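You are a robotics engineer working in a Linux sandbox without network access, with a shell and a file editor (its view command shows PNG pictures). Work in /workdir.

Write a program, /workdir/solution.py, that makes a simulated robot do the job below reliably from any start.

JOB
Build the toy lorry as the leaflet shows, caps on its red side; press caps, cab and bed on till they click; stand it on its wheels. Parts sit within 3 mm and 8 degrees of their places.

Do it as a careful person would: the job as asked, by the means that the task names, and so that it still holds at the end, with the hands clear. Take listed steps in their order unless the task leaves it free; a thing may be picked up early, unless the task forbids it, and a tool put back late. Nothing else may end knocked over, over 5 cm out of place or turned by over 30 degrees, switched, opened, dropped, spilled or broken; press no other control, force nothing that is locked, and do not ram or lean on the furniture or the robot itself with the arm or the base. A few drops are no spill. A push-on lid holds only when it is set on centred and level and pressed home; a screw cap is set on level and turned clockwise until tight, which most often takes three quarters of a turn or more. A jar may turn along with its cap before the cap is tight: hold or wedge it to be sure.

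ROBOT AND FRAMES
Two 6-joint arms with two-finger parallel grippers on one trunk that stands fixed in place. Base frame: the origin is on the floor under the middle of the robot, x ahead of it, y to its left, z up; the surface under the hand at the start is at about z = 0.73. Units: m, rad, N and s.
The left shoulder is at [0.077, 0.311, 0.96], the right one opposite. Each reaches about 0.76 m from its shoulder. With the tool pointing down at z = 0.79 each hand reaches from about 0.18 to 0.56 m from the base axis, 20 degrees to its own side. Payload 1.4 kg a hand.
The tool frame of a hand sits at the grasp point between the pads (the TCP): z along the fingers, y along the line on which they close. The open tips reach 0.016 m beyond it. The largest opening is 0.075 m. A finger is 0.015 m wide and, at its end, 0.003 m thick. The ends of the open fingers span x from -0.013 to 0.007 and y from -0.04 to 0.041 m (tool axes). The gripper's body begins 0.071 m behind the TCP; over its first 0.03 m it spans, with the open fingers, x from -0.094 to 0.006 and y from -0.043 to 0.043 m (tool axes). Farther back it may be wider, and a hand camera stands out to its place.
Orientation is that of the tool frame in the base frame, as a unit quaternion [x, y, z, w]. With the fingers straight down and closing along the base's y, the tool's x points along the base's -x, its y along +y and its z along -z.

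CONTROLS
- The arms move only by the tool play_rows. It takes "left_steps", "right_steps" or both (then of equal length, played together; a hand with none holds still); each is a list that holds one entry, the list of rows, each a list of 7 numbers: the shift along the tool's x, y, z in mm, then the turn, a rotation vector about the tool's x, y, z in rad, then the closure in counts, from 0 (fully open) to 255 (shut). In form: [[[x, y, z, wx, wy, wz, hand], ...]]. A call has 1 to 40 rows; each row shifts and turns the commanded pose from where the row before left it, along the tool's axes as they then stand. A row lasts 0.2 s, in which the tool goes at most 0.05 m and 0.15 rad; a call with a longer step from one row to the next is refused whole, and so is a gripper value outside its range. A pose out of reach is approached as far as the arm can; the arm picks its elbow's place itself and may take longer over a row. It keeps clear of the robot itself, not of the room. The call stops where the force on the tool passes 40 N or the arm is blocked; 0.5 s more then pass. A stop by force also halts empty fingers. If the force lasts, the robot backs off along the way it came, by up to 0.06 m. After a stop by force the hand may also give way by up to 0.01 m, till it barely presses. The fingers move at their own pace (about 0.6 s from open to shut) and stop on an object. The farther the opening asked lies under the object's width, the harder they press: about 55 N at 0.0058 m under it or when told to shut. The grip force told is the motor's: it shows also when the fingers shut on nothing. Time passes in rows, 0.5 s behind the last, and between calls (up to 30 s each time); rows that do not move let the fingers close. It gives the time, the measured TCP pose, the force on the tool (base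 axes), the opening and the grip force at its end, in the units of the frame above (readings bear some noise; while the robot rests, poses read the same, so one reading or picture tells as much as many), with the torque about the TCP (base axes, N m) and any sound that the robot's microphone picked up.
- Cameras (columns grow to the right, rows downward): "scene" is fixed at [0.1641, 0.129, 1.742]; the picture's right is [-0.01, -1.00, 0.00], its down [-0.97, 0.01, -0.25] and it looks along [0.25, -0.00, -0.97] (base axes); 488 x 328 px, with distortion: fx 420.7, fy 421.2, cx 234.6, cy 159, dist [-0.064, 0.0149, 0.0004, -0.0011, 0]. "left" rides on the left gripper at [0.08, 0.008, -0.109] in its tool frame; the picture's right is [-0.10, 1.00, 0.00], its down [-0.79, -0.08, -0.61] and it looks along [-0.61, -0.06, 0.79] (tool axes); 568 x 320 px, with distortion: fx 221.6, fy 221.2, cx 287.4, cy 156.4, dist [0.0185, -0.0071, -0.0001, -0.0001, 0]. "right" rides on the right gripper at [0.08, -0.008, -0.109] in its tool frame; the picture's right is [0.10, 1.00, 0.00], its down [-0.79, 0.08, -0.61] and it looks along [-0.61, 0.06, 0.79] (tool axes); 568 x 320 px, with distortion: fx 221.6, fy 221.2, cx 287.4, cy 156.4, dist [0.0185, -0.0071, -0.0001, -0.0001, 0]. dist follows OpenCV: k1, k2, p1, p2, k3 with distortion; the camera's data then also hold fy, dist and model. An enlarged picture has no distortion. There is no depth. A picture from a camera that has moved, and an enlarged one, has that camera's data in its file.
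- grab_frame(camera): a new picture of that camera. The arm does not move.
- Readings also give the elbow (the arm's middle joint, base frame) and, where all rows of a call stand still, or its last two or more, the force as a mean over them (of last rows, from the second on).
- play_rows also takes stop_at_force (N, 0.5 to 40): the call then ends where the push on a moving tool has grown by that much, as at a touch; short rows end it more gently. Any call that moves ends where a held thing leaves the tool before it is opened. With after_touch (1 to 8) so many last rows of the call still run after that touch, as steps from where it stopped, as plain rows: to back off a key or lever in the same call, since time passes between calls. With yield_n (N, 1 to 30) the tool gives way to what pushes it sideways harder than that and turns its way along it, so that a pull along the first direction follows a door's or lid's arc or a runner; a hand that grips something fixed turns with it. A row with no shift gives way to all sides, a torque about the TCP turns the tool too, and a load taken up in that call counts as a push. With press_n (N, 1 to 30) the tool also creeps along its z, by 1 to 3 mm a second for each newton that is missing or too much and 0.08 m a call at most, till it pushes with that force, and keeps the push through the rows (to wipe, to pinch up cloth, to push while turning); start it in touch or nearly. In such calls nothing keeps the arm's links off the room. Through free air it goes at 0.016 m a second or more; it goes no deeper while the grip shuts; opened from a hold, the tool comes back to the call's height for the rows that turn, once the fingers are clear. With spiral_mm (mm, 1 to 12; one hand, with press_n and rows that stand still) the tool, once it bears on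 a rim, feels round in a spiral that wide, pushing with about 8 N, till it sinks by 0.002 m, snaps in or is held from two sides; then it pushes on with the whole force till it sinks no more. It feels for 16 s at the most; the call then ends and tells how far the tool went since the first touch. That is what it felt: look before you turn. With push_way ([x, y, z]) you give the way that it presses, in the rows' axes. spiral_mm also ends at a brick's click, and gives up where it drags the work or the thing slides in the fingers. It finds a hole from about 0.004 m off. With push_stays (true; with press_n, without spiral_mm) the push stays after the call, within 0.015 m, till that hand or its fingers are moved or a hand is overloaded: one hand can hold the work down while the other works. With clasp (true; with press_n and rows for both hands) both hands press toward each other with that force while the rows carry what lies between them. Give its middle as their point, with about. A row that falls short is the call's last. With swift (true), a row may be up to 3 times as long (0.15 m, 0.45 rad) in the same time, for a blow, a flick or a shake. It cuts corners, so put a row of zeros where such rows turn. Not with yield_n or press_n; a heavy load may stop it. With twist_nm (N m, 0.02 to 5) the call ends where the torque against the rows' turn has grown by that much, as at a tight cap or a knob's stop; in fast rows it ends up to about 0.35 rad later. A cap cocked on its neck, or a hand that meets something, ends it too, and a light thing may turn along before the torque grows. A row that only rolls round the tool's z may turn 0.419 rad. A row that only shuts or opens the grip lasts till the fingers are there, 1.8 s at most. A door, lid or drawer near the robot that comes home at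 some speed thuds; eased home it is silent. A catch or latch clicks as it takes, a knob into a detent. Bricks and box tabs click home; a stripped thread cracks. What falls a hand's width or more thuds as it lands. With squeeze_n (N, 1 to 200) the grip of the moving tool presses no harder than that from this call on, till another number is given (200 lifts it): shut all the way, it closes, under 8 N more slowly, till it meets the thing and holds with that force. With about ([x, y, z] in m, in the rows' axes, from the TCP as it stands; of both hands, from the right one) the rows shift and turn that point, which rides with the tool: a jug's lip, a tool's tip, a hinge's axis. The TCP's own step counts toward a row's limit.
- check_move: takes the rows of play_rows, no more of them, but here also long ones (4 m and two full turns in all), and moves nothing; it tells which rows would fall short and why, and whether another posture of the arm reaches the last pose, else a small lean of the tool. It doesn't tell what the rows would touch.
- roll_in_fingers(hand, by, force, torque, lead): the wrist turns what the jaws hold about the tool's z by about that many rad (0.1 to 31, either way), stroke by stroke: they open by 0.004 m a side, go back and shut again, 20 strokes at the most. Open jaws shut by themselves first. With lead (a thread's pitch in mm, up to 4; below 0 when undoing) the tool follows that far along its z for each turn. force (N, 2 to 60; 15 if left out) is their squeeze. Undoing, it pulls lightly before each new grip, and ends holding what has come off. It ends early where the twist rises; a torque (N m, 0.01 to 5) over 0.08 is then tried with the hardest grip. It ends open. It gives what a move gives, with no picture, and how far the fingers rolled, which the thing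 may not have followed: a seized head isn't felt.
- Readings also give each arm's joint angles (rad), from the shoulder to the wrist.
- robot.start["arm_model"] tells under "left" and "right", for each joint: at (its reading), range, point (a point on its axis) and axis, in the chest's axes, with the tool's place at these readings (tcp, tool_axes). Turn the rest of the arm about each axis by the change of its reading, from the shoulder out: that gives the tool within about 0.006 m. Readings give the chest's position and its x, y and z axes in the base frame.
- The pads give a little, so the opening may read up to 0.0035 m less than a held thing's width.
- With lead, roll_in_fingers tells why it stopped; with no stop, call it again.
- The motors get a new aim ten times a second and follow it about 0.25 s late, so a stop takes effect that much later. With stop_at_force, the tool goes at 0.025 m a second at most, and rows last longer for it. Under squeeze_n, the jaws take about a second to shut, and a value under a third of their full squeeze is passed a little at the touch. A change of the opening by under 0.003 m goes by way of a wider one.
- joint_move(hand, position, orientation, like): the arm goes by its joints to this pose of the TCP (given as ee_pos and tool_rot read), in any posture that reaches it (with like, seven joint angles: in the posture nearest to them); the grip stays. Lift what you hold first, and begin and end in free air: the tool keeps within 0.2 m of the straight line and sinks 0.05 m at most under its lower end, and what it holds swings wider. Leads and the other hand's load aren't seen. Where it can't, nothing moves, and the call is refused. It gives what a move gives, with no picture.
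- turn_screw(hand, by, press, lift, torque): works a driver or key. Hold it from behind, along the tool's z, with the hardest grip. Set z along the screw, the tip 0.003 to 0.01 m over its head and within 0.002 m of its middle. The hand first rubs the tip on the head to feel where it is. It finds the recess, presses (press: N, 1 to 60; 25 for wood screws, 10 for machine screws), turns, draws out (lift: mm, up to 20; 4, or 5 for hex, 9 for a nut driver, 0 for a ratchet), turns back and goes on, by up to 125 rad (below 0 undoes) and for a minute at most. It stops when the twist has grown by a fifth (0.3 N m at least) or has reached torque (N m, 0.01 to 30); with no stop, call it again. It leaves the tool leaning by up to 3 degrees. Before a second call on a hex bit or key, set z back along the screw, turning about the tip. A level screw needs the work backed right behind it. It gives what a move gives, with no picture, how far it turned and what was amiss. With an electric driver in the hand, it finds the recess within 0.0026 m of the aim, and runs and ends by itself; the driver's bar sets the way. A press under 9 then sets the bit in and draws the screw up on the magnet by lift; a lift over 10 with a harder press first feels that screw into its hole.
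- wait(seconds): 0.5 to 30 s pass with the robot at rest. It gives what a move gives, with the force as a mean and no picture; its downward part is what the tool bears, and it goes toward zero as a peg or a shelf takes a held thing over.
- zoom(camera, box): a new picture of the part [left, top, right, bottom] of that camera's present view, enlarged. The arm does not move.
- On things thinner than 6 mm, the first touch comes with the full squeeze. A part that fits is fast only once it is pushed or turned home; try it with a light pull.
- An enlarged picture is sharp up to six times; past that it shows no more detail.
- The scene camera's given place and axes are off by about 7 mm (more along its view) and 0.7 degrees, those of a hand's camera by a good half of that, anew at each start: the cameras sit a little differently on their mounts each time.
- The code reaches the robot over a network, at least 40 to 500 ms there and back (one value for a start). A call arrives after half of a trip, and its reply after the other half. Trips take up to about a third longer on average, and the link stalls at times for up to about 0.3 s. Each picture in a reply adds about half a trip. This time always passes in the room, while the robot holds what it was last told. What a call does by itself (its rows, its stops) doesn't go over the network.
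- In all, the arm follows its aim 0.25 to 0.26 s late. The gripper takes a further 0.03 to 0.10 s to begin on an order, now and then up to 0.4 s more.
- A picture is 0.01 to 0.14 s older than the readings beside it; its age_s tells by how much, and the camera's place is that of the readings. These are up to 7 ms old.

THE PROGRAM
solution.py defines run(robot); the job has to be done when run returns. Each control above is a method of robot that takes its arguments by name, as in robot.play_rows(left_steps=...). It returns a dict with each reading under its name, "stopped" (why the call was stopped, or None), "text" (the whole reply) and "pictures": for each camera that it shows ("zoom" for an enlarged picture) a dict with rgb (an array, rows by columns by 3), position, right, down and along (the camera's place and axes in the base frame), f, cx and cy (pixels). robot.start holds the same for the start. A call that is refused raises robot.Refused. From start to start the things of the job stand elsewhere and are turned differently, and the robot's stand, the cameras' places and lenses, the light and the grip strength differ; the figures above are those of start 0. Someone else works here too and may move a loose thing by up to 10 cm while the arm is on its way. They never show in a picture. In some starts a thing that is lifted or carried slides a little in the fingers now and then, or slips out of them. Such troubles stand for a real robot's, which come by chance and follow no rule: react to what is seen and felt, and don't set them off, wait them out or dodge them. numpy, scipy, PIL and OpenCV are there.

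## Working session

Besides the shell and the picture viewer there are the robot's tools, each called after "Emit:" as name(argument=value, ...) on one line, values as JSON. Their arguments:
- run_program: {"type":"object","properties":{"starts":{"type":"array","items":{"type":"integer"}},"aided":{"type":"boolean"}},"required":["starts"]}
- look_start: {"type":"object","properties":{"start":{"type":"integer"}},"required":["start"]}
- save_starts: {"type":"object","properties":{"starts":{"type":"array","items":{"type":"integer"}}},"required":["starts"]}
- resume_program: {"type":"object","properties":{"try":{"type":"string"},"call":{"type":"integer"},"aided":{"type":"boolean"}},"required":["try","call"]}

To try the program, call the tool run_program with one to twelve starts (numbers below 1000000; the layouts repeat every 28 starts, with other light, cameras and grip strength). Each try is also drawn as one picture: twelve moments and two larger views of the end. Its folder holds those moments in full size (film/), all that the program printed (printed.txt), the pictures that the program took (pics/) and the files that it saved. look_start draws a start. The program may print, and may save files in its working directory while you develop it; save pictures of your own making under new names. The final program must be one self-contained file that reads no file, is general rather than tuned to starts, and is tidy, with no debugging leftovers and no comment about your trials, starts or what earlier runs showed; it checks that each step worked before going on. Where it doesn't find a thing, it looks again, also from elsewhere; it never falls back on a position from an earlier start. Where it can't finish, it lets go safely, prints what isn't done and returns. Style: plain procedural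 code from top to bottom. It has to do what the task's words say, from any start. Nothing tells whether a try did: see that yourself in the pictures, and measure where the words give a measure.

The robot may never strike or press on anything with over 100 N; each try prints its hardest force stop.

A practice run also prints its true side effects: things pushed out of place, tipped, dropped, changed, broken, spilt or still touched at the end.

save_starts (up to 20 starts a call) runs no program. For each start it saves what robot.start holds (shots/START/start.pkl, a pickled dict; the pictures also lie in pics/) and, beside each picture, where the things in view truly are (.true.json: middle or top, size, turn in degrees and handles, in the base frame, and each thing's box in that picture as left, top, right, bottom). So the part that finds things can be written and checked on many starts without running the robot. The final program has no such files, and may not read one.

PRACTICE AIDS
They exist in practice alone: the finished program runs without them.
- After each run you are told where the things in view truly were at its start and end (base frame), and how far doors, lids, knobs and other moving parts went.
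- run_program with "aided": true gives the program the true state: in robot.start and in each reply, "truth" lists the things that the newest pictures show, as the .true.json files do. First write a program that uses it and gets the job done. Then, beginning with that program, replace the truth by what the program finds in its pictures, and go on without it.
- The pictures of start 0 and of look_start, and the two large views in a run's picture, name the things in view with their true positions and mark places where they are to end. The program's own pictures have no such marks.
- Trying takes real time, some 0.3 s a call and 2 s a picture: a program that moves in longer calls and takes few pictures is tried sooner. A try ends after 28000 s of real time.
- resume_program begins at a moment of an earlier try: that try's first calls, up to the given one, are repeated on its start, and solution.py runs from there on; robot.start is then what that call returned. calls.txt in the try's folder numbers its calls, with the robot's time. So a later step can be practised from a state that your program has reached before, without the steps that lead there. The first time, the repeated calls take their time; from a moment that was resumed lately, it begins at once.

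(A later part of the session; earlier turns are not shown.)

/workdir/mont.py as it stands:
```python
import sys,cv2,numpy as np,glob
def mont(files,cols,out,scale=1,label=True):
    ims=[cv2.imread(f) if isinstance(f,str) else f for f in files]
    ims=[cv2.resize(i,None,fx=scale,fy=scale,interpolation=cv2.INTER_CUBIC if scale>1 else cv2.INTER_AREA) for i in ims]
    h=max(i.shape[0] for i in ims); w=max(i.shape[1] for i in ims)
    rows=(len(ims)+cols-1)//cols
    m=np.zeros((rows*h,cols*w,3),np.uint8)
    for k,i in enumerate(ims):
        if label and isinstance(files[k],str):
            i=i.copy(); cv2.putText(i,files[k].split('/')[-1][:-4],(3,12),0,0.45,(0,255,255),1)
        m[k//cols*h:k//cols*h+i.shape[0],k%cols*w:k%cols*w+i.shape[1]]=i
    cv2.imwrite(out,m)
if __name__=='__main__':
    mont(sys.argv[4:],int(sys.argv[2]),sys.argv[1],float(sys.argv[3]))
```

Emit:
run_program(starts=[113,117,118,120,125,130,132,133,135,136,114,121], aided=true)

```text
start 113: the program ran to its end; ended at 1362 s after 608 calls; force stops 0; side effects: none; picture: runs/040_start113/film.png
truly, at the start (base frame, m): lorry chassis middle [0.284, -0.062, 0.742], turned -48.0 degrees; steel axle middle [0.45, 0.165, 0.799], turned -90.0 degrees; toy wheel middle [0.323, 0.34, 0.737], turned 83.0 degrees; short spacer middle [0.338, 0.277, 0.737], turned 94.0 degrees; toy wheel middle [0.267, 0.232, 0.737], turned 114.0 degrees; short spacer middle [0.417, 0.281, 0.737], turned 154.0 degrees; steel axle middle [0.45, 0.055, 0.799], turned -90.0 degrees; toy wheel middle [0.394, 0.112, 0.737], turned 17.0 degrees; short spacer middle [0.175, 0.348, 0.737], turned -147.0 degrees; toy wheel middle [0.487, 0.466, 0.737], turned 55.0 degrees; short spacer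 middle [0.583, 0.19, 0.737], turned 36.0 degrees; red cap middle [0.28, 0.162, 0.737], turned 40.0 degrees; red cap middle [0.361, -0.299, 0.737], turned -85.0 degrees; lorry cab middle [0.465, -0.188, 0.755], turned -94.0 degrees; load bed middle [0.227, -0.318, 0.744], turned -22.0 degrees
truly, at the end (base frame, m): lorry chassis middle [0.463, 0.09, 0.825], turned 84.0 degrees; steel axle middle [0.416, 0.114, 0.767], turned -125.0 degrees; toy wheel middle [0.323, 0.34, 0.737], turned 83.0 degrees; short spacer middle [0.338, 0.277, 0.737], turned 94.0 degrees; toy wheel middle [0.375, 0.107, 0.757], turned 101.0 degrees; short spacer middle [0.388, 0.109, 0.76], turned 99.0 degrees; toy wheel middle [0.451, 0.053, 0.756], turned -13.0 degrees; toy wheel middle [0.487, 0.466, 0.737], turned 55.0 degrees; short spacer middle [0.583, 0.19, 0.737], turned 36.0 degrees; red cap middle [0.28, 0.162, 0.737], turned 40.0 degrees; red cap middle [0.361, -0.299, 0.737], turned -85.0 degrees; lorry cab middle [0.465, -0.188, 0.755], turned -94.0 degrees; load bed middle [0.227, -0.318, 0.744], turned -22.0 degrees
Setback: the spacer does not show under the fingers.
Setback: the chassis lies badly in the fingers.
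Setback: the chassis does not show under the fingers.
Setback: the chassis does not show under the fingers.
Setback: the chassis is not where it was.
Setback: the chassis does not show under the fingers.
Setback: the fingers missed the chassis.
Setback: the chassis does not show under the fingers.
Setback: the chassis does not show under the fingers.
Not done: put the chassis on the axles; put a spacer on axle 1 (layer 4); put a spacer on axle 2 (layer 4); put a wheel on axle 1 (layer 5); put a wheel on axle 2 (layer 5); put a cap on axle 1 (layer 6); put a cap on axle 2 (layer 6); stand the lorry on its wheels; press the cab on; press the bed on.

start 117: the program ran to its end; ended at 848 s after 572 calls; force stops 0; side effects: none; picture: runs/040_start117/film.png
truly, at the start (base frame, m): lorry chassis middle [0.372, 0.005, 0.742], turned 65.0 degrees; steel axle middle [0.5, 0.015, 0.799], turned -90.0 degrees; toy wheel middle [0.435, 0.399, 0.737], turned 13.0 degrees; short spacer middle [0.416, -0.113, 0.737], turned 157.0 degrees; toy wheel middle [0.54, 0.239, 0.737], turned 167.0 degrees; short spacer middle [0.423, -0.214, 0.737], turned 119.0 degrees; steel axle middle [0.5, -0.095, 0.799], turned -90.0 degrees; toy wheel middle [0.449, 0.297, 0.737], turned 172.0 degrees; toy wheel middle [0.365, 0.231, 0.737], turned 24.0 degrees; short spacer middle [0.575, 0.012, 0.737], turned -98.0 degrees; red cap middle [0.407, -0.294, 0.737], turned -151.0 degrees; red cap middle [0.501, -0.199, 0.737], turned -24.0 degrees; lorry cab middle [0.338, -0.211, 0.755], turned -152.0 degrees; load bed middle [0.412, -0.359, 0.744], turned 176.0 degrees
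truly, at the end (base frame, m): lorry chassis middle [0.367, -0.001, 0.758], turned 90.0 degrees; steel axle middle [0.367, 0.054, 0.755], turned -90.0 degrees; toy wheel middle [0.411, 0.054, 0.756], turned -90.0 degrees; short spacer middle [0.336, -0.056, 0.755], turned -93.0 degrees; toy wheel middle [0.322, -0.056, 0.756], turned 90.0 degrees; short spacer middle [0.396, -0.056, 0.755], turned -90.0 degrees; steel axle middle [0.366, -0.056, 0.755], turned -90.0 degrees; toy wheel middle [0.41, -0.056, 0.756], turned 90.0 degrees; short spacer middle [0.397, 0.054, 0.755], turned 90.0 degrees; toy wheel middle [0.323, 0.054, 0.756], turned 90.0 degrees; short spacer middle [0.337, 0.054, 0.755], turned -90.0 degrees; red cap middle [0.425, 0.054, 0.756], turned -90.0 degrees; red cap middle [0.424, -0.056, 0.756], turned 89.0 degrees; lorry cab middle [0.367, 0.052, 0.789], turned 90.0 degrees; load bed middle [0.367, -0.034, 0.778], turned -90.0 degrees
The lorry is built and stands on its wheels.

start 118: the program ran to its end; ended at 767 s after 574 calls; force stops 0; side effects: none; picture: runs/040_start118/film.png
truly, at the start (base frame, m): lorry chassis middle [0.393, 0.073, 0.742], turned 66.0 degrees; steel axle middle [0.5, 0.065, 0.799], turned -90.0 degrees; toy wheel middle [0.393, 0.368, 0.737], turned 92.0 degrees; short spacer middle [0.419, -0.072, 0.737], turned -29.0 degrees; toy wheel middle [0.302, 0.295, 0.737], turned 48.0 degrees; short spacer middle [0.532, 0.07, 0.737], turned 125.0 degrees; steel axle middle [0.5, -0.045, 0.799], turned -90.0 degrees; toy wheel middle [0.288, 0.083, 0.737], turned -176.0 degrees; short spacer middle [0.28, -0.027, 0.737], turned -140.0 degrees; toy wheel middle [0.53, 0.278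, 0.737], turned -2.0 degrees; short spacer middle [0.397, 0.2, 0.737], turned 19.0 degrees; red cap middle [0.407, -0.363, 0.737], turned -89.0 degrees; red cap middle [0.378, -0.056, 0.737], turned -92.0 degrees; lorry cab middle [0.288, -0.321, 0.755], turned 169.0 degrees; load bed middle [0.318, -0.116, 0.744], turned 83.0 degrees; leaflet middle [0.738, 0.125, 0.863], turned -92.0 degrees
truly, at the end (base frame, m): lorry chassis middle [0.359, 0.075, 0.758], turned -90.0 degrees; toy wheel middle [0.314, 0.02, 0.756], turned -90.0 degrees; short spacer middle [0.387, 0.13, 0.755], turned 90.0 degrees; toy wheel middle [0.314, 0.129, 0.756], turned -90.0 degrees; short spacer middle [0.328, 0.02, 0.755], turned -90.0 degrees; steel axle middle [0.358, 0.13, 0.755], turned 91.0 degrees; toy wheel middle [0.401, 0.131, 0.756], turned 91.0 degrees; short spacer middle [0.328, 0.13, 0.755], turned 91.0 degrees; toy wheel middle [0.402, 0.02, 0.756], turned 90.0 degrees; short spacer middle [0.388, 0.02, 0.755], turned -93.0 degrees; red cap middle [0.3, 0.02, 0.755], turned -89.0 degrees; red cap middle [0.299, 0.129, 0.755], turned 91.0 degrees; lorry cab middle [0.359, 0.022, 0.789], turned -90.0 degrees; load bed middle [0.358, 0.108, 0.778], turned 90.0 degrees
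Setback: the hand does not get to the spacer.
The lorry is built and stands on its wheels.

start 120: the program ran to its end; ended at 884 s after 572 calls; force stops 0; side effects: none; picture: runs/040_start120/film.png
truly, at the start (base frame, m): lorry chassis middle [0.499, -0.071, 0.742], turned -164.0 degrees; steel axle middle [0.65, 0.065, 0.799], turned -90.0 degrees; toy wheel middle [0.583, 0.233, 0.737], turned 107.0 degrees; short spacer middle [0.416, 0.414, 0.737], turned 90.0 degrees; toy wheel middle [0.726, 0.086, 0.737], turned -104.0 degrees; short spacer middle [0.46, 0.24, 0.737], turned -13.0 degrees; steel axle middle [0.65, -0.045, 0.799], turned -90.0 degrees; toy wheel middle [0.471, 0.093, 0.737], turned 16.0 degrees; short spacer middle [0.51, 0.182, 0.737], turned 107.0 degrees; toy wheel middle [0.46, 0.309, 0.737], turned -50.0 degrees; short spacer middle [0.599, 0.16, 0.737], turned -140.0 degrees; red cap middle [0.413, 0.065, 0.737], turned 79.0 degrees; red cap middle [0.583, -0.171, 0.737], turned -178.0 degrees; lorry cab middle [0.44, -0.457, 0.755], turned -149.0 degrees; load bed middle [0.519, -0.281, 0.744], turned 21.0 degrees
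truly, at the end (base frame, m): lorry chassis middle [0.485, 0.001, 0.758], turned -91.0 degrees; steel axle middle [0.485, -0.054, 0.755], turned 90.0 degrees; toy wheel middle [0.528, -0.055, 0.756], turned -90.0 degrees; short spacer middle [0.455, -0.054, 0.755], turned -90.0 degrees; toy wheel middle [0.442, 0.056, 0.756], turned 90.0 degrees; short spacer middle [0.456, 0.056, 0.755], turned 89.0 degrees; steel axle middle [0.486, 0.056, 0.755], turned 89.0 degrees; toy wheel middle [0.53, 0.055, 0.756], turned -90.0 degrees; short spacer middle [0.513, -0.054, 0.755], turned -90.0 degrees; toy wheel middle [0.441, -0.054, 0.756], turned 90.0 degrees; short spacer middle [0.516, 0.056, 0.755], turned -91.0 degrees; red cap middle [0.426, -0.054, 0.755], turned -90.0 degrees; red cap middle [0.428, 0.056, 0.755], turned 90.0 degrees; lorry cab middle [0.484, -0.052, 0.789], turned -91.0 degrees; load bed middle [0.485, 0.034, 0.778], turned 89.0 degrees
The lorry is built and stands on its wheels.

start 125: the program ran to its end; ended at 706 s after 518 calls; force stops 0; side effects: none; picture: runs/040_start125/film.png
truly, at the start (base frame, m): lorry chassis middle [0.492, 0.143, 0.742], turned -132.0 degrees; steel axle middle [0.45, -0.035, 0.799], turned -90.0 degrees; toy wheel middle [0.37, 0.238, 0.737], turned -11.0 degrees; short spacer middle [0.623, 0.23, 0.737], turned 90.0 degrees; toy wheel middle [0.304, -0.035, 0.737], turned -104.0 degrees; short spacer middle [0.318, 0.339, 0.737], turned -167.0 degrees; steel axle middle [0.45, -0.145, 0.799], turned -90.0 degrees; toy wheel middle [0.201, 0.007, 0.737], turned -176.0 degrees; short spacer middle [0.285, -0.099, 0.737], turned -148.0 degrees; toy wheel middle [0.361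, 0.124, 0.737], turned -132.0 degrees; short spacer middle [0.411, 0.018, 0.737], turned -177.0 degrees; red cap middle [0.367, -0.349, 0.737], turned 73.0 degrees; red cap middle [0.359, -0.13, 0.737], turned 50.0 degrees; lorry cab middle [0.304, -0.233, 0.755], turned -62.0 degrees; load bed middle [0.51, -0.361, 0.744], turned 151.0 degrees
truly, at the end (base frame, m): lorry chassis middle [0.322, 0.064, 0.758], turned 59.0 degrees; steel axle middle [0.35, 0.112, 0.755], turned -121.0 degrees; toy wheel middle [0.331, -0.005, 0.756], turned -121.0 degrees; short spacer middle [0.319, 0.002, 0.755], turned 58.0 degrees; toy wheel middle [0.256, 0.04, 0.756], turned -121.0 degrees; short spacer middle [0.375, 0.097, 0.755], turned 59.0 degrees; steel axle middle [0.293, 0.017, 0.755], turned -121.0 degrees; toy wheel middle [0.387, 0.089, 0.756], turned 59.0 degrees; short spacer middle [0.268, 0.032, 0.755], turned 59.0 degrees; toy wheel middle [0.312, 0.134, 0.756], turned 62.0 degrees; short spacer middle [0.324, 0.127, 0.755], turned 59.0 degrees; red cap middle [0.4, 0.082, 0.756], turned 59.0 degrees; red cap middle [0.343, -0.013, 0.756], turned -121.0 degrees; lorry cab middle [0.349, 0.11, 0.789], turned 59.0 degrees; load bed middle [0.305, 0.036, 0.778], turned -121.0 degrees
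The lorry is built and stands on its wheels.

start 130: the program ran to its end; ended at 898 s after 530 calls; force stops 0; side effects: none; picture: runs/040_start130/film.png
truly, at the start (base frame, m): lorry chassis middle [0.395, -0.018, 0.742], turned 7.0 degrees; steel axle middle [0.55, -0.035, 0.799], turned -90.0 degrees; toy wheel middle [0.576, 0.222, 0.737], turned 12.0 degrees; short spacer middle [0.712, 0.174, 0.737], turned 56.0 degrees; toy wheel middle [0.388, -0.228, 0.737], turned -177.0 degrees; short spacer middle [0.621, 0.022, 0.737], turned -91.0 degrees; steel axle middle [0.55, -0.145, 0.799], turned -90.0 degrees; toy wheel middle [0.446, 0.142, 0.737], turned -147.0 degrees; short spacer middle [0.612, -0.012, 0.737], turned 19.0 degrees; toy wheel middle [0.414, 0.312, 0.737], turned 149.0 degrees; short spacer middle [0.425, 0.07, 0.737], turned -57.0 degrees; red cap middle [0.544, -0.267, 0.737], turned 123.0 degrees; red cap middle [0.492, -0.36, 0.737], turned 136.0 degrees; lorry cab middle [0.473, -0.137, 0.755], turned 92.0 degrees; load bed middle [0.31, -0.356, 0.744], turned -62.0 degrees
truly, at the end (base frame, m): lorry chassis middle [0.395, 0.034, 0.758], turned 60.0 degrees; steel axle middle [0.423, 0.081, 0.755], turned -121.0 degrees; toy wheel middle [0.405, -0.035, 0.756], turned -120.0 degrees; short spacer middle [0.448, 0.066, 0.755], turned 59.0 degrees; toy wheel middle [0.33, 0.009, 0.756], turned -120.0 degrees; short spacer middle [0.393, -0.028, 0.755], turned -120.0 degrees; steel axle middle [0.367, -0.013, 0.755], turned -120.0 degrees; toy wheel middle [0.385, 0.103, 0.756], turned -121.0 degrees; toy wheel middle [0.46, 0.059, 0.756], turned 59.0 degrees; short spacer middle [0.342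, 0.001, 0.755], turned -120.0 degrees; red cap middle [0.417, -0.043, 0.755], turned 60.0 degrees; red cap middle [0.473, 0.052, 0.755], turned 60.0 degrees; lorry cab middle [0.422, 0.08, 0.789], turned 59.0 degrees; load bed middle [0.378, 0.006, 0.778], turned 59.0 degrees
The lorry is built and stands on its wheels.

start 132: the program ran to its end; ended at 998 s after 710 calls; force stops 0; side effects: none; picture: runs/040_start132/film.png
truly, at the start (base frame, m): lorry chassis middle [0.404, -0.313, 0.742], turned 44.0 degrees; steel axle middle [0.576, -0.06, 0.799], turned -135.0 degrees; toy wheel middle [0.64, -0.005, 0.737], turned -69.0 degrees; short spacer middle [0.531, 0.079, 0.737], turned 10.0 degrees; toy wheel middle [0.623, -0.122, 0.737], turned -100.0 degrees; short spacer middle [0.447, -0.099, 0.737], turned 49.0 degrees; steel axle middle [0.499, -0.138, 0.799], turned -135.0 degrees; toy wheel middle [0.484, 0.16, 0.737], turned 22.0 degrees; toy wheel middle [0.669, 0.328, 0.737], turned -118.0 degrees; short spacer middle [0.751, -0.026, 0.737], turned 143.0 degrees; red cap middle [0.361, -0.249, 0.737], turned 19.0 degrees; lorry cab middle [0.397, 0.006, 0.755], turned 10.0 degrees; load bed middle [0.263, -0.303, 0.744], turned -118.0 degrees; leaflet middle [0.751, -0.229, 0.863], turned -139.0 degrees
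truly, at the end (base frame, m): lorry chassis middle [0.299, -0.112, 0.758], turned -30.0 degrees; steel axle middle [0.346, -0.139, 0.755], turned 150.0 degrees; toy wheel middle [0.273, -0.046, 0.756], turned 150.0 degrees; short spacer middle [0.361, -0.114, 0.755], turned -30.0 degrees; toy wheel middle [0.368, -0.102, 0.756], turned 150.0 degrees; short spacer middle [0.266, -0.059, 0.755], turned -30.0 degrees; steel axle middle [0.251, -0.084, 0.755], turned 150.0 degrees; toy wheel middle [0.229, -0.121, 0.756], turned -30.0 degrees; short spacer middle [0.331, -0.165, 0.755], turned 150.0 degrees; toy wheel middle [0.324, -0.177, 0.756], turned 150.0 degrees; short spacer middle [0.236, -0.109, 0.755], turned -30.0 degrees; red cap middle [0.317, -0.19, 0.755], turned -30.0 degrees; red cap middle [0.222, -0.134, 0.755], turned -30.0 degrees; lorry cab middle [0.344, -0.139, 0.789], turned -30.0 degrees; load bed middle [0.27, -0.095, 0.778], turned 150.0 degrees
The lorry is built and stands on its wheels.

start 133: the program ran to its end; ended at 881 s after 601 calls; force stops 0; side effects: none; picture: runs/040_start133/film.png
truly, at the start (base frame, m): lorry chassis middle [0.469, -0.351, 0.742], turned -80.0 degrees; steel axle middle [0.45, -0.035, 0.799], turned -90.0 degrees; toy wheel middle [0.33, 0.196, 0.737], turned 84.0 degrees; short spacer middle [0.381, -0.142, 0.737], turned 115.0 degrees; toy wheel middle [0.329, 0.087, 0.737], turned 27.0 degrees; short spacer middle [0.553, 0.021, 0.737], turned 26.0 degrees; steel axle middle [0.45, -0.145, 0.799], turned -90.0 degrees; toy wheel middle [0.217, 0.212, 0.737], turned 140.0 degrees; short spacer middle [0.262, 0.029, 0.737], turned 91.0 degrees; toy wheel middle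 [0.196, -0.007, 0.737], turned 176.0 degrees; short spacer middle [0.281, 0.259, 0.737], turned -109.0 degrees; red cap middle [0.39, -0.504, 0.737], turned -57.0 degrees; red cap middle [0.419, -0.226, 0.737], turned -71.0 degrees; lorry cab middle [0.283, -0.262, 0.755], turned 128.0 degrees; load bed middle [0.303, -0.085, 0.744], turned -22.0 degrees
truly, at the end (base frame, m): lorry chassis middle [0.333, 0.073, 0.758], turned -121.0 degrees; steel axle middle [0.306, 0.026, 0.755], turned 59.0 degrees; toy wheel middle [0.324, 0.143, 0.756], turned -121.0 degrees; short spacer middle [0.387, 0.106, 0.755], turned -120.0 degrees; toy wheel middle [0.399, 0.098, 0.756], turned 60.0 degrees; short spacer middle [0.33, 0.011, 0.755], turned -121.0 degrees; steel axle middle [0.361, 0.121, 0.755], turned 60.0 degrees; toy wheel middle [0.268, 0.048, 0.756], turned -120.0 degrees; short spacer middle [0.336, 0.135, 0.755], turned -121.0 degrees; toy wheel middle [0.343, 0.003, 0.756], turned 59.0 degrees; short spacer middle [0.281, 0.041, 0.755], turned 59.0 degrees; red cap middle [0.256, 0.056, 0.755], turned -121.0 degrees; red cap middle [0.311, 0.15, 0.756], turned 60.0 degrees; lorry cab middle [0.307, 0.027, 0.789], turned -121.0 degrees; load bed middle [0.35, 0.102, 0.778], turned -121.0 degrees
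Setback: the bed is not where it was.
The lorry is built and stands on its wheels.

start 135: the program ran to its end; ended at 873 s after 581 calls; force stops 0; side effects: none; picture: runs/040_start135/film.png
truly, at the start (base frame, m): lorry chassis middle [0.489, -0.263, 0.742], turned 3.0 degrees; steel axle middle [0.5, 0.115, 0.799], turned -90.0 degrees; toy wheel middle [0.329, -0.135, 0.737], turned 101.0 degrees; short spacer middle [0.397, 0.455, 0.737], turned -79.0 degrees; toy wheel middle [0.321, 0.226, 0.737], turned 160.0 degrees; steel axle middle [0.5, 0.005, 0.799], turned -90.0 degrees; toy wheel middle [0.556, 0.288, 0.737], turned 69.0 degrees; short spacer middle [0.535, 0.113, 0.737], turned 130.0 degrees; toy wheel middle [0.411, 0.178, 0.737], turned 94.0 degrees; short spacer middle [0.579, -0.056, 0.737], turned -19.0 degrees; red cap middle [0.282, -0.205, 0.737], turned -157.0 degrees; red cap middle [0.416, -0.127, 0.737], turned 47.0 degrees; lorry cab middle [0.409, -0.429, 0.755], turned -63.0 degrees; load bed middle [0.302, -0.302, 0.744], turned 81.0 degrees; leaflet middle [0.735, 0.045, 0.863], turned -87.0 degrees
truly, at the end (base frame, m): lorry chassis middle [0.34, -0.003, 0.758], turned 90.0 degrees; steel axle middle [0.341, 0.052, 0.755], turned -90.0 degrees; toy wheel middle [0.385, -0.057, 0.756], turned 90.0 degrees; short spacer middle [0.371, 0.052, 0.755], turned -90.0 degrees; toy wheel middle [0.297, 0.052, 0.756], turned 90.0 degrees; short spacer middle [0.371, -0.057, 0.755], turned 91.0 degrees; steel axle middle [0.341, -0.058, 0.755], turned -89.0 degrees; toy wheel middle [0.385, 0.052, 0.756], turned 90.0 degrees; short spacer middle [0.311, 0.052, 0.755], turned 90.0 degrees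; toy wheel middle [0.297, -0.058, 0.756], turned 90.0 degrees; short spacer middle [0.311, -0.058, 0.755], turned -89.0 degrees; red cap middle [0.399, 0.052, 0.756], turned -90.0 degrees; red cap middle [0.399, -0.057, 0.755], turned 91.0 degrees; lorry cab middle [0.341, 0.05, 0.789], turned 90.0 degrees; load bed middle [0.34, -0.036, 0.778], turned 90.0 degrees
The lorry is built and stands on its wheels.

start 136: the program ran to its end; ended at 1010 s after 533 calls; force stops 0; side effects: none; picture: runs/040_start136/film.png
truly, at the start (base frame, m): lorry chassis middle [0.345, -0.043, 0.742], turned -102.0 degrees; steel axle middle [0.45, 0.015, 0.799], turned -90.0 degrees; toy wheel middle [0.246, 0.316, 0.737], turned 146.0 degrees; short spacer middle [0.198, -0.168, 0.737], turned 164.0 degrees; toy wheel middle [0.244, -0.022, 0.737], turned -13.0 degrees; short spacer middle [0.521, 0.185, 0.737], turned -78.0 degrees; steel axle middle [0.45, -0.095, 0.799], turned -90.0 degrees; toy wheel middle [0.398, 0.265, 0.737], turned -107.0 degrees; short spacer middle [0.412, 0.151, 0.737], turned 75.0 degrees; toy wheel middle [0.354, 0.103, 0.737], turned 159.0 degrees; short spacer middle [0.429, 0.375, 0.737], turned 41.0 degrees; red cap middle [0.415, -0.175, 0.737], turned -127.0 degrees; red cap middle [0.324, -0.318, 0.737], turned -30.0 degrees; lorry cab middle [0.262, -0.334, 0.755], turned 91.0 degrees; load bed middle [0.549, -0.245, 0.744], turned -108.0 degrees
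truly, at the end (base frame, m): lorry chassis middle [0.293, 0.004, 0.758], turned 90.0 degrees; steel axle middle [0.291, 0.059, 0.755], turned -90.0 degrees; toy wheel middle [0.335, 0.059, 0.756], turned 90.0 degrees; short spacer middle [0.321, 0.059, 0.755], turned -90.0 degrees; toy wheel middle [0.248, 0.059, 0.756], turned -89.0 degrees; short spacer middle [0.263, 0.059, 0.755], turned -90.0 degrees; steel axle middle [0.292, -0.051, 0.755], turned -90.0 degrees; toy wheel middle [0.336, -0.051, 0.756], turned -89.0 degrees; short spacer middle [0.264, -0.051, 0.755], turned 91.0 degrees; toy wheel middle [0.25, -0.051, 0.756], turned 91.0 degrees; short spacer middle [0.322, -0.051, 0.755], turned -90.0 degrees; red cap middle [0.351, -0.051, 0.755], turned -90.0 degrees; red cap middle [0.35, 0.059, 0.755], turned -98.0 degrees; lorry cab middle [0.292, 0.057, 0.789], turned 91.0 degrees; load bed middle [0.293, -0.029, 0.778], turned -90.0 degrees
Setback: the bed is not where it was.
The lorry is built and stands on its wheels.

start 114: the program ran to its end; ended at 738 s after 542 calls; force stops 0; side effects: none; picture: runs/040_start114/film.png
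truly, at the start (base frame, m): lorry chassis middle [0.425, -0.039, 0.742], turned -76.0 degrees; steel axle middle [0.55, -0.035, 0.799], turned -90.0 degrees; toy wheel middle [0.577, 0.224, 0.737], turned -127.0 degrees; short spacer middle [0.427, -0.243, 0.737], turned -91.0 degrees; toy wheel middle [0.408, 0.193, 0.737], turned -35.0 degrees; short spacer middle [0.491, -0.156, 0.737], turned 32.0 degrees; steel axle middle [0.55, -0.145, 0.799], turned -90.0 degrees; toy wheel middle [0.549, 0.137, 0.737], turned -84.0 degrees; short spacer middle [0.478, 0.115, 0.737], turned 76.0 degrees; toy wheel middle [0.315, -0.115, 0.737], turned -97.0 degrees; short spacer middle [0.501, 0.013, 0.737], turned -62.0 degrees; red cap middle [0.51, -0.268, 0.737], turned 10.0 degrees; red cap middle [0.458, -0.23, 0.737], turned 124.0 degrees; lorry cab middle [0.308, -0.221, 0.755], turned -127.0 degrees; load bed middle [0.596, -0.271, 0.744], turned -54.0 degrees
truly, at the end (base frame, m): lorry chassis middle [0.41, -0.002, 0.758], turned -91.0 degrees; steel axle middle [0.408, -0.057, 0.755], turned 89.0 degrees; short spacer middle [0.38, 0.054, 0.755], turned 89.0 degrees; toy wheel middle [0.366, 0.054, 0.756], turned 89.0 degrees; short spacer middle [0.439, 0.053, 0.755], turned -91.0 degrees; steel axle middle [0.409, 0.053, 0.755], turned 89.0 degrees; toy wheel middle [0.452, -0.057, 0.756], turned 89.0 degrees; short spacer middle [0.378, -0.056, 0.755], turned -91.0 degrees; toy wheel middle [0.453, 0.052, 0.756], turned 89.0 degrees; short spacer middle [0.438, -0.057, 0.755], turned 89.0 degrees; red cap middle [0.351, 0.054, 0.755], turned -91.0 degrees; red cap middle [0.35, -0.056, 0.755], turned -91.0 degrees; lorry cab middle [0.409, -0.055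, 0.789], turned -90.0 degrees; load bed middle [0.41, 0.031, 0.778], turned 89.0 degrees
Setback: the cap is not where it was.
The lorry is built and stands on its wheels.

start 121: the program ran to its end; ended at 647 s after 491 calls; force stops 0; side effects: none; picture: runs/040_start121/film.png
truly, at the start (base frame, m): lorry chassis middle [0.369, 0.006, 0.742], turned -139.0 degrees; steel axle middle [0.5, 0.115, 0.799], turned -90.0 degrees; toy wheel middle [0.322, 0.164, 0.737], turned -168.0 degrees; short spacer middle [0.566, 0.411, 0.737], turned -126.0 degrees; toy wheel middle [0.59, 0.214, 0.737], turned -35.0 degrees; short spacer middle [0.473, -0.071, 0.737], turned -164.0 degrees; steel axle middle [0.5, 0.005, 0.799], turned -90.0 degrees; toy wheel middle [0.357, 0.289, 0.737], turned 17.0 degrees; short spacer middle [0.4, 0.221, 0.737], turned 69.0 degrees; toy wheel middle [0.423, 0.165, 0.737], turned -23.0 degrees; short spacer middle [0.596, 0.029, 0.737], turned 88.0 degrees; red cap middle [0.327, -0.334, 0.737], turned 72.0 degrees; red cap middle [0.23, -0.188, 0.737], turned -122.0 degrees; lorry cab middle [0.321, -0.245, 0.755], turned 29.0 degrees; load bed middle [0.562, -0.126, 0.744], turned 15.0 degrees
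truly, at the end (base frame, m): lorry chassis middle [0.341, -0.004, 0.758], turned 91.0 degrees; steel axle middle [0.34, 0.051, 0.755], turned -89.0 degrees; toy wheel middle [0.385, -0.059, 0.756], turned -89.0 degrees; short spacer middle [0.369, 0.051, 0.755], turned -89.0 degrees; toy wheel middle [0.296, 0.05, 0.756], turned -89.0 degrees; short spacer middle [0.312, -0.06, 0.755], turned -89.0 degrees; steel axle middle [0.341, -0.059, 0.755], turned -89.0 degrees; toy wheel middle [0.383, 0.051, 0.756], turned -122.0 degrees; short spacer middle [0.31, 0.05, 0.755], turned 91.0 degrees; toy wheel middle [0.298, -0.06, 0.756], turned -89.0 degrees; short spacer middle [0.371, -0.059, 0.755], turned 91.0 degrees; red cap middle [0.398, 0.051, 0.755], turned 88.0 degrees; red cap middle [0.4, -0.058, 0.755], turned -89.0 degrees; lorry cab middle [0.34, 0.049, 0.789], turned 91.0 degrees; load bed middle [0.341, -0.037, 0.778], turned 91.0 degrees
The lorry is built and stands on its wheels.
```

```bash
cd /workdir && cp core.py v/core_040.py && cp src/dev.py v/dev_040.py; grep -n "" runs/040_start113/log.txt | cut -c1-210 | awk '/STEP 6/{p=1} p' | head -120
```

```text
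132: 364   670 STEP 6 fit_chassis 0.028 cpu 210
133: 364   670 MOVE cost 38.6 ('chassis', 'table') cpu 36
134: 364   670 PICK chassis right [ 350.4 -150.2  730.3] up [ 0. -0.  1.] dir 305.0 gripcost 0.0 w44
135: 368   708  at lean 10 q [ 27.  26. 113.  37.  -7. -33.] | cab+0.55/0.8 cha+1.00/0.6 jig+1.00/0.2 whe+1.00/1.2
136: 369   708  check True tool z 81 | cab+0.66/0.4 cha+1.00/0.6
137: 371   712  check True tool z 47 | cab+0.67/1.3 cha+1.00/1.0
138: 373   714  check True tool z 26 | cab+0.68/1.1 cha+1.00/0.8
139: 374   716  settled 1 [ 0.3  0.9 -0.1]
140: 375   716  check True tool z 21 | cab+0.68/1.3 cha+1.00/0.7
141: 375   716  settled 0 [-0.5 -0.6 -0.1]
142: 378   720  held 43.4 [ 0.7  0.2 -0.1] [ 0.   0.  -0.1] (0.99, 1.68, 0.61)
143: 378   720 PUT chassis on table
144: 380   723  at lean 10 q [ 44.  41.  91.  49. -11. -76.] | cha+0.98/0.9 jig+0.98/0.5 whe+0.96/2.1 whe+0.92/1.7 whe+0.96/0.3 axl+0.80/0.8 axl+0.77/0.6 spa+1.00/0.3 spa+0.93/0.6
145: 383   726  in h32 miss [-1.8 -0.4 -3.4]  | cha+0.99/0.5 jig+1.00/0.4 whe+0.98/1.3 whe+1.00/0.5 cap+1.00/1.1 spa+1.00/0.1
146: 385   729  in h10 miss [ 2.  -0.9  0.8]  | cha+0.99/0.3 jig+1.00/1.2
147: 387   732  push 0 F [-1.5  0.1  1.8] at 
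148: 389   736 MOVE cost 26.9 ('chassis', 'jig') cpu 39
149: 389   736 PICK chassis right [350. -25. 730.] up [0. 0. 1.] dir 305.0 gripcost 0.0 w44
150: 392   773  at lean 10 q [ 31.  39.  96.  49. -11.  91.] | bed+0.97/2.5 cha+1.00/0.4 jig+1.00/1.7 whe+0.97/1.3 axl+0.96/1.1 spa+0.94/0.7
151: 393   773  check True tool z 80 | cha+1.00/0.5 whe+0.97/0.8 axl+0.77/0.5 spa+0.96/0.4
152: 395   777  check True tool z 46 | cha+1.00/0.9 whe+0.93/2.1 spa+0.85/0.4
153: 397   779  check True tool z 24 | cha+1.00/0.9 whe+0.98/2.0 spa+1.00/0.3
154: 399   782  settled 2 [0.5 0.6 1. ]
155: 400   782  check True tool z 20 | cha+1.00/0.6 whe+0.98/1.8 spa+0.91/0.3
156: 400   782  settled 0 [0.5 0.6 0.6]
157: 403   786 SLID chassis [-1.1  0.2  4.9  0.4 -3.1 -0.2] 0.59/2.8 -> 1.00/1.4
158: 403   786  held 43.4 [0.5 0.1 3.5] [ 0.4 -2.9 -0.2] (1.0, 1.41, 0.49)
159: 403   786 PUT chassis on jig
160: 403   786 SETBACK the chassis lies badly in the fingers
161: 403   786 PUT chassis on table
162: 405   795  at lean 13 q [ 53.  50.  79.  61.  10. -67.] | cha+0.99/0.6 jig+1.00/0.7 whe+0.93/2.0 whe+0.98/0.9 axl+0.90/0.4 axl+0.74/0.6 spa+0.94/0.8 spa+0.82/0.1
163: 408   798  in h32 miss [-0.5 -1.6 -1.7]  | cha+1.00/0.2 jig+1.00/0.6 whe+0.98/0.9 whe+0.96/0.5 axl+0.94/0.3 spa+0.91/0.2
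164: 410   800  in h10 miss [ 1.   2.8 -0.6]  | cha+1.00/0.3 jig+1.00/0.5 whe+0.97/0.9 spa+1.00/0.2
165: 412   804  push 0 F [0.3 0.9 1.1] at 
166: 414   808 MOVE cost 26.8 ('chassis', 'jig') cpu 38
167: 414   808 PICK chassis right [350. -25. 730.] up [0. 0. 1.] dir 305.0 gripcost 0.0 w44
168: 417   840  at lean 10 q [ 52.  46.  82.  60.   8. -69.] | cha+0.92/0.4 jig+1.00/0.7 whe+0.96/0.5 whe+0.96/0.8 axl+0.93/0.9 axl+0.73/0.2 spa+1.00/0.6 spa+0.94/0.2
169: 418   840  check True tool z 78 | cha+0.98/0.8 jig+1.00/0.2 whe+0.97/1.3 spa+1.00/0.5
170: 420   844  check True tool z 46 | cha+1.00/0.3 jig+1.00/0.7 whe+0.98/0.4 spa+0.85/0.2
171: 422   846  check True tool z 25 | cha+1.00/0.8 jig+1.00/0.6 whe+0.97/0.9
172: 425   850  settled 3 [0.1 1.  0.8]
173: 426   850  check True tool z 20 | cha+1.00/0.6 jig+1.00/0.5 whe+0.98/0.3
174: 426   850  settled 0 [-1.5 -1.2  0.2]
175: 429   855  held 43.6 [-0.1  0.1 -0.5] [0.1 0.5 0. ] (1.0, 1.2, 0.49)
176: 429   855 PUT chassis on jig
177: 431   861  at lean 90 q [ 64.  65.  73. -44.  72. -88.] | cha+0.82/1.0 whe+0.97/1.6 axl+0.84/2.0 axl+0.89/0.4 spa+1.00/1.7 spa+0.80/0.7 spa+0.82/0.7
178: 434   865  in h106 miss [-1.3  0.6 -0.4]  err[1.5 0.8 1.4] tilt91/0 | cha+0.88/0.5 whe+0.96/1.4 whe+0.97/1.8 axl+0.88/1.1 axl+0.87/0.1 spa+1.00/1.5 spa+0.73/0.3 spa+0.93/0.6
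179: 436   868  in h95 miss [-0.8  0.4 -1. ]  err[1.  1.  0.9] tilt91/0 | cha+0.90/0.5 jig+1.00/1.7 whe+0.98/1.4 whe+0.94/1.5 axl+0.87/1.0 axl+1.00/0.4 spa+1.00/1.2 spa+0.73/0.7 spa+0.90/0.2
180: 438   870  in h89 miss [-0.  -0.1  3.6]  err[1.2 1.4 1.4] tilt91/0 | cha+0.85/0.2 jig+1.00/1.2 whe+0.94/1.2 whe+0.96/1.1 axl+0.90/1.0 axl+1.00/0.3 spa+1.00/1.3 spa+0.87/0.8 spa+0.89/0.2
181: 442   875  settled 4 [-0.   1.2  1.1]
182: 443   877  height 72.1 of 84.0 side [-0.3 -1.1] turn [-0.8  0.2  0.1] F [-1.8 -3.1  0.5]
183: 444   878  height 67.7 of 84.0 side [0.5 0.1] turn [ 0.9 -0.2 -0.1] F [-0.8 -2.1  0.8]
184: 446   881  push 0 F [ 0.2  2.4 -0.7] at 
185: 461   918  look_for chassis False [ 0. -9. 68.] cha-0.01/1.2 jig+0.88/1.2 whe+0.87/1.0 whe-0.03/0.2 axl-0.06/1.1 axl-0.00/0.0 spa+1.00/3.7
186: 472   944  look_for chassis False [ 0. -9. 68.] cha-0.24/3.8 jig+0.99/2.8 whe+0.88/0.8 whe-0.04/0.1 axl-0.09/0.8 axl-0.00/0.0 spa+1.00/1.7
187: 474   948 NOTICED chassis [ 442. -617.    0.] [-0. -0.  1.] 1 (0.78, 0.47, 1.0)
188: 479   955 NOTICED spacer [376.4 104.1  -0.1] [0. 0. 1.] 1 (1.0, 0.02, 0.75)
189: 488   967 NOTICED chassis [ 464.  -617.3    0. ] [0. 0. 1.] 1 (0.83, 0.03, 1.0)
190: 489   967 SEARCHED chassis 1 calls 17 cab71(465,-189) bed34(226,-320) jig123(449,110) whe38(486,467) whe33(322,341) lea0(624,141) cap22(360,-301) spa80(583,191) cap39(279,162) spa36(337,278) cha3(466,-617)
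191: 489   967 MOVE cost 36.9 ('chassis', 'table') cpu 41
192: 489   967 PICK chassis right [ 465.5 -617.4  730. ] up [-0. -0.  1.] dir 15.0 gripcost 0.0 w44
193: 492  1004  at lean 20 q [-38.  58.  57.  54. -13. -37.] | cha-0.55/2.7
194: 493  1004  check False tool z 80 | cha-0.51/2.6
195: 495  1008  check False tool z 45 | cha-0.47/3.9
196: 495  1008 SETBACK the chassis does not show under the fingers
197: 496  1010  push 0 F [-0.7 -0.2 -0.7] at 
198: 505  1023 NOTICED spacer [376.4 104.4  -0.1] [0. 0. 1.] 1 (1.0, 0.02, 0.67)
199: 510  1031 NOTICED chassis [ 628.  -602.9   24.7] [-0.   0.3 -0.9] 1 (0.87, 0.16, 0.96)
200: 510  1031 NOTICED chassis [ 228.6 -605.9   24.7] [ 0.   0.3 -0.9] 1 (0.83, 0.18, 1.0)
201: 512  1031 SHOVED chassis [-29.8   0.1   0.1] 0.80/0.5 -> 0.88/1.2
202: 512  1031 SEARCHED chassis 1 calls 14 cab74(465,-189) bed36(226,-320) jig123(449,110) whe38(486,467) whe33(322,341) lea0(624,141) cap24(360,-301) spa80(583,190) cap39(279,162) spa36(337,278) cha3(625,-603 
203: 512  1031 MOVE cost 31.6 ('chassis', 'jig') cpu 202
204: 512  1031 PICK chassis right [ 258.3 -606.   754.7] up [-0.   0.3 -0.9] dir 15.0 gripcost 0.0 w44
205: 515  1069  at lean 21 q [-51.  56.  63.  86.  -5. -54.] | cab+0.61/1.8 bed+0.89/4.0 jig+0.95/1.2 whe+1.00/3.2 axl+0.94/2.6 cap+1.00/1.0 spa+1.00/1.4 spa+0.89/0.8 cha-0.11/1.4
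206: 516  1069  check False tool z 97 | cap+1.00/1.1 cha-0.13/1.4
207: 518  1072  check False tool z 57 | cab+0.96/2.8 bed+0.94/1.3 cap+1.00/0.7 cha-0.11/2.6
208: 518  1072 SETBACK the chassis does not show under the fingers
209: 519  1074  push 0 F [ 0.1 -1.1 -0.1] at 
210: 521  1078 MOVE cost 64.8 ('chassis', 'table') cpu 94
211: 521  1078 PICK chassis right [ 624.8 -602.7  754.7] up [ 0.   0.3 -0.9] dir 15.0 gripcost 1.7 w44
212: 524  1113  at lean 53 q [-37.  78.  25.  42. -39. -15.] | cha-0.05/0.1
213: 525  1113  check False tool z 90 | cha-0.05/0.1
214: 527  1116 SETBACK the chassis is not where it was
215: 528  1118  push 0 F [ 0.   0.4 -0.3] at 
216: 533  1128 NOTICED cap [278.7 161.9   0.3] [0. 0. 1.] 40 (1.0, 1.12, 0.67)
217: 537  1133 NOTICED chassis [ 431.9 -616.5    0. ] [-0. -0.  1.] 1 (0.81, 0.38, 1.0)
218: 542  1139 NOTICED chassis [ 230.5 -606.3   24.7] [-0.   0.3 -0.9] 1 (0.87, 0.17, 1.0)
219: 543  1139 SEARCHED chassis 1 calls 13 cab79(465,-189) bed40(226,-320) jig124(449,110) whe38(486,467) whe33(322,341) lea0(624,141) cap28(360,-301) spa81(583,191) cap40(279,162) spa36(337,278) cha3(232,-606 
220: 543  1139 MOVE cost 33.1 ('chassis', 'jig') cpu 89
221: 543  1139 PICK chassis right [ 231.7 -605.9  754.7] up [-0.   0.3 -0.9] dir 15.0 gripcost 1.7 w44
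222: 546  1176  at lean 21 q [-55.  50.  75.  80.  -3. -58.] | cab+0.63/1.3 bed+0.89/2.1 jig+0.95/1.1 whe+0.86/3.0 whe-0.09/0.3 axl+0.95/3.4 cap+1.00/1.6 spa+1.00/1.3 spa-0.44/0.5 spa+0.78/0.6 cha-0.11/1.7
223: 547  1176  check False tool z 94 | bed+1.00/1.6 cap+1.00/1.1 cha-0.08/1.1
224: 549  1179  check False tool z 59 | cab+0.94/2.0 bed+0.93/1.8 cap+1.00/0.6 cha-0.09/2.8
225: 549  1179 SETBACK the chassis does not show under the fingers
226: 550  1181  push 0 F [ 1.2 -0.7  0.1] at 
227: 559  1195 NOTICED chassis [ 466.7 -615.8   -0. ] [0. 0. 1.] 1 (0.84, 0.07, 1.0)
228: 560  1195 SEARCHED chassis 1 calls 8 cab81(465,-189) bed45(226,-320) jig127(449,110) whe40(485,467) whe34(322,341) lea0(624,141) cap31(360,-301) spa82(582,191) cap42(279,162) spa38(337,278) cha3(469,-616)
229: 560  1195 MOVE cost 41.1 ('chassis', 'table') cpu 40
230: 560  1195 PICK chassis right [ 469.  -616.2  730. ] up [-0.  0.  1.] dir 15.0 gripcost 0.0 w44
231: 563  1232  at lean 40 q [-43.  45.  88.  19. -26. -36.] | cha-0.53/4.5
232: 564  1232  check False tool z 76 | cha-0.45/4.5
233: 566  1236 NUDGED chassis [ -3.7 -12.7  -1.1  -0.2   0.5  -0.3] 0.89/6.8 -> 0.89/2.3
234: 566  1236  check True tool z 45 | cha+0.88/2.3
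235: 568  1239  check True tool z 23 | cha-0.28/4.0
236: 572  1244  settled 4 [-0.6  1.  -1. ]
237: 573  1244  check True tool z 20 | cha-0.28/2.6
238: 573  1244  settled 0 [-1.2  1.1 -0.7]
239: 574  1246 SETBACK the fingers missed the chassis
240: 575  1247  push 0 F [ 0.9 -1.1  0. ] at 
241: 577  1252 MOVE cost 43.3 ('chassis', 'table') cpu 43
242: 577  1252 PICK chassis right [ 468.9 -625.3  730. ] up [-0. -0.  1.] dir 15.0 gripcost 1.7 w44
243: 580  1286  at lean 10 q [-38.  72.  29.  75.  -7. -38.] | cha-0.52/0.5
244: 581  1286  check False tool z 77 | cha-0.52/1.1
245: 583  1291  check False tool z 44 | cha-0.40/2.3
246: 583  1291 SETBACK the chassis does not show under the fingers
247: 584  1292  push 0 F [-0.2  0.7 -0.2] at 
248: 597  1314 NOTICED chassis [ 222.2 -604.9   24.7] [ 0.   0.3 -0.9] 1 (0.85, 0.36, 1.0)
249: 598  1314 SEARCHED chassis 1 calls 12 cab84(465,-189) bed47(226,-320) jig127(449,110) whe40(485,467) whe34(322,341) lea0(624,141) cap33(360,-301) spa82(582,191) cap42(279,162) spa38(337,278) cha3(222,-605 
250: 598  1314 MOVE cost 38.1 ('chassis', 'jig') cpu 114
251: 598  1314 PICK chassis right [ 222.2 -604.9  754.7] up [ 0.   0.3 -0.9] dir 15.0 gripcost 1.7 w44
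```

View /workdir/runs/040_start113/film.png

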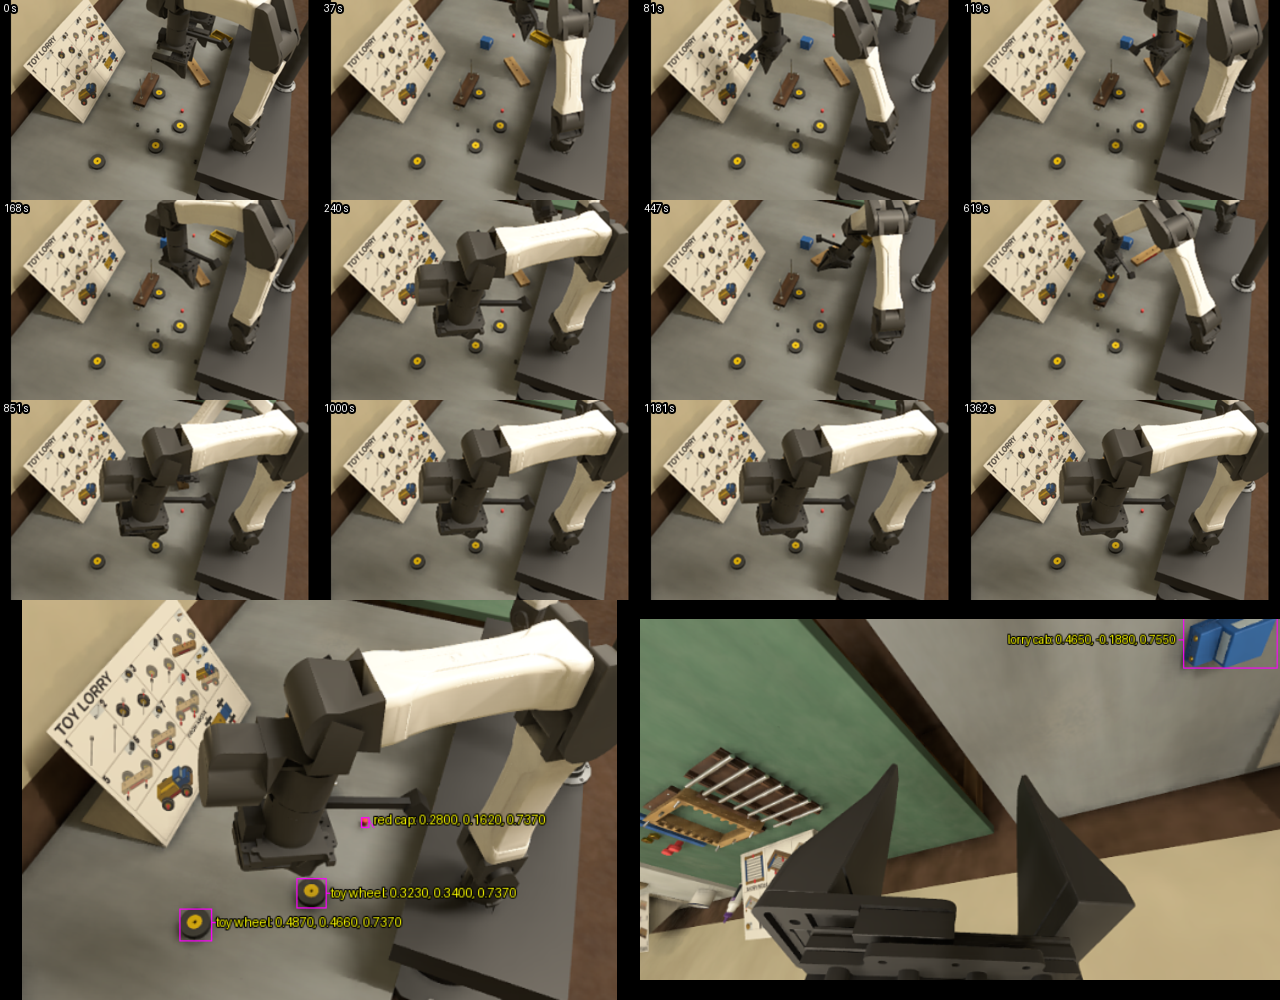

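```bash
cd /workdir && ls runs/040_start113/o04[3-7]*.jpg && python3 mont.py v/a.png 3 0.8 runs/040_start113/o0436.jpg runs/040_start113/o0438.jpg runs/040_start113/o0449.jpg $(ls runs/040_start113/o045*.jpg runs/040_start113/o046*.jpg | head -6) && awk '/^44[2-9] play/{p=1} /^45[01] /{p=0} p' runs/040_start113/texts.txt | grep -v "^left_\|chest\|elbow\|allow" | cut -c1-200; sed -n 442,450p runs/040_start113/calls.txt
```

```text
runs/040_start113/o0431.jpg
runs/040_start113/o0432.jpg
runs/040_start113/o0434.jpg
runs/040_start113/o0436.jpg
runs/040_start113/o0438.jpg
runs/040_start113/o0449.jpg
runs/040_start113/o0453.jpg
runs/040_start113/o0455.jpg
runs/040_start113/o0457.jpg
runs/040_start113/o0461.jpg
runs/040_start113/o0462.jpg
runs/040_start113/o0465.jpg
runs/040_start113/o0467.jpg
runs/040_start113/o0469.jpg
runs/040_start113/o0472.jpg
runs/040_start113/o0474.jpg
runs/040_start113/o0476.jpg
runs/040_start113/o0477.jpg
runs/040_start113/o0479.jpg
442 play_rows {} t: 875.4
right_ee_pos: [0.4557, 0.1155, 0.8834]
right_tool_rot: [0.479, -0.531, 0.546, -0.436]
right_contact_force: [-0.3, 1.1, -0.6]
right_moment: [-0.01, 0.03, 0.02]
right_width: 0.0436
right_grip_force: 53.9
right_joint angles: [1.114, 1.237, 0.0, 1.244, -0.834, 2.847, -1.56]
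443 play_rows {} t: 877.0
right_ee_pos: [0.4555, 0.1158, 0.8684]
right_tool_rot: [0.483, -0.527, 0.547, -0.435]
right_contact_force: [-1.8, -3.1, 0.5]
right_moment: [-0.05, 0.04, -0.01]
right_width: 0.0436
right_grip_force: 53.9
right_joint angles: [1.115, 1.278, 0.0, 1.229, -0.855, 2.841, -1.566]
444 play_rows {} t: 878.2
right_ee_pos: [0.4564, 0.117, 0.8641]
right_tool_rot: [0.474, -0.534, 0.542, -0.443]
right_contact_force: [-0.8, -2.1, 0.8]
right_moment: [-0.02, 0.04, 0.02]
right_width: 0.0436
right_grip_force: 54.4
right_joint angles: [1.114, 1.297, 0.0, 1.204, -0.857, 2.845, -1.543]
445 play_rows {} t: 880.0
right_ee_pos: [0.4555, 0.1158, 0.8403]
right_tool_rot: [0.477, -0.532, 0.545, -0.439]
right_contact_force: [-1.1, -1.5, 0.0]
right_moment: [0.01, -0.01, 0.0]
right_width: 0.0436
right_grip_force: 54.3
right_joint angles: [1.115, 1.365, 0.0, 1.169, -0.892, 2.847, -1.555]
446 play_rows {} t: 881.1
right_ee_pos: [0.4548, 0.1148, 0.839]
right_tool_rot: [0.479, -0.531, 0.546, -0.437]
right_contact_force: [0.2, 2.4, -0.7]
right_moment: [0.01, 0.0, -0.03]
right_width: 0.0436
right_grip_force: 54.6
right_joint angles: [1.115, 1.363, 0.0, 1.178, -0.894, 2.847, -1.555]
447 play_rows {} t: 882.5
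right_ee_pos: [0.4547, 0.1141, 0.8359]
right_tool_rot: [0.481, -0.532, 0.545, -0.435]
right_contact_force: [0.7, 1.3, -1.3]
right_mean force: [0.89, 1.68, -1.58]
right_moment: [-0.01, -0.02, -0.01]
right_width: 0.0547
right_grip_force: 0.1
right_joint angles: [1.115, 1.365, 0.0, 1.18, -0.876, 2.847, -1.538]
448 play_rows {} t: 886.7
right_ee_pos: [0.4217, 0.1192, 0.9182]
right_tool_rot: [0.48, -0.531, 0.545, -0.437]
right_contact_force: [0.1, 0.8, -0.4]
right_moment: [0.03, -0.03, 0.0]
right_width: 0.0545
right_grip_force: 0.1
right_joint angles: [1.175, 1.1, 0.0, 1.361, -0.787, 2.902, -1.531]
442 875.4 s play_rows
443 877.0 s play_rows
444 878.2 s play_rows
445 880.0 s play_rows
446 881.1 s play_rows
447 882.5 s play_rows
448 886.7 s play_rows
449 886.9 s zoom
450 893.9 s play_rows
```

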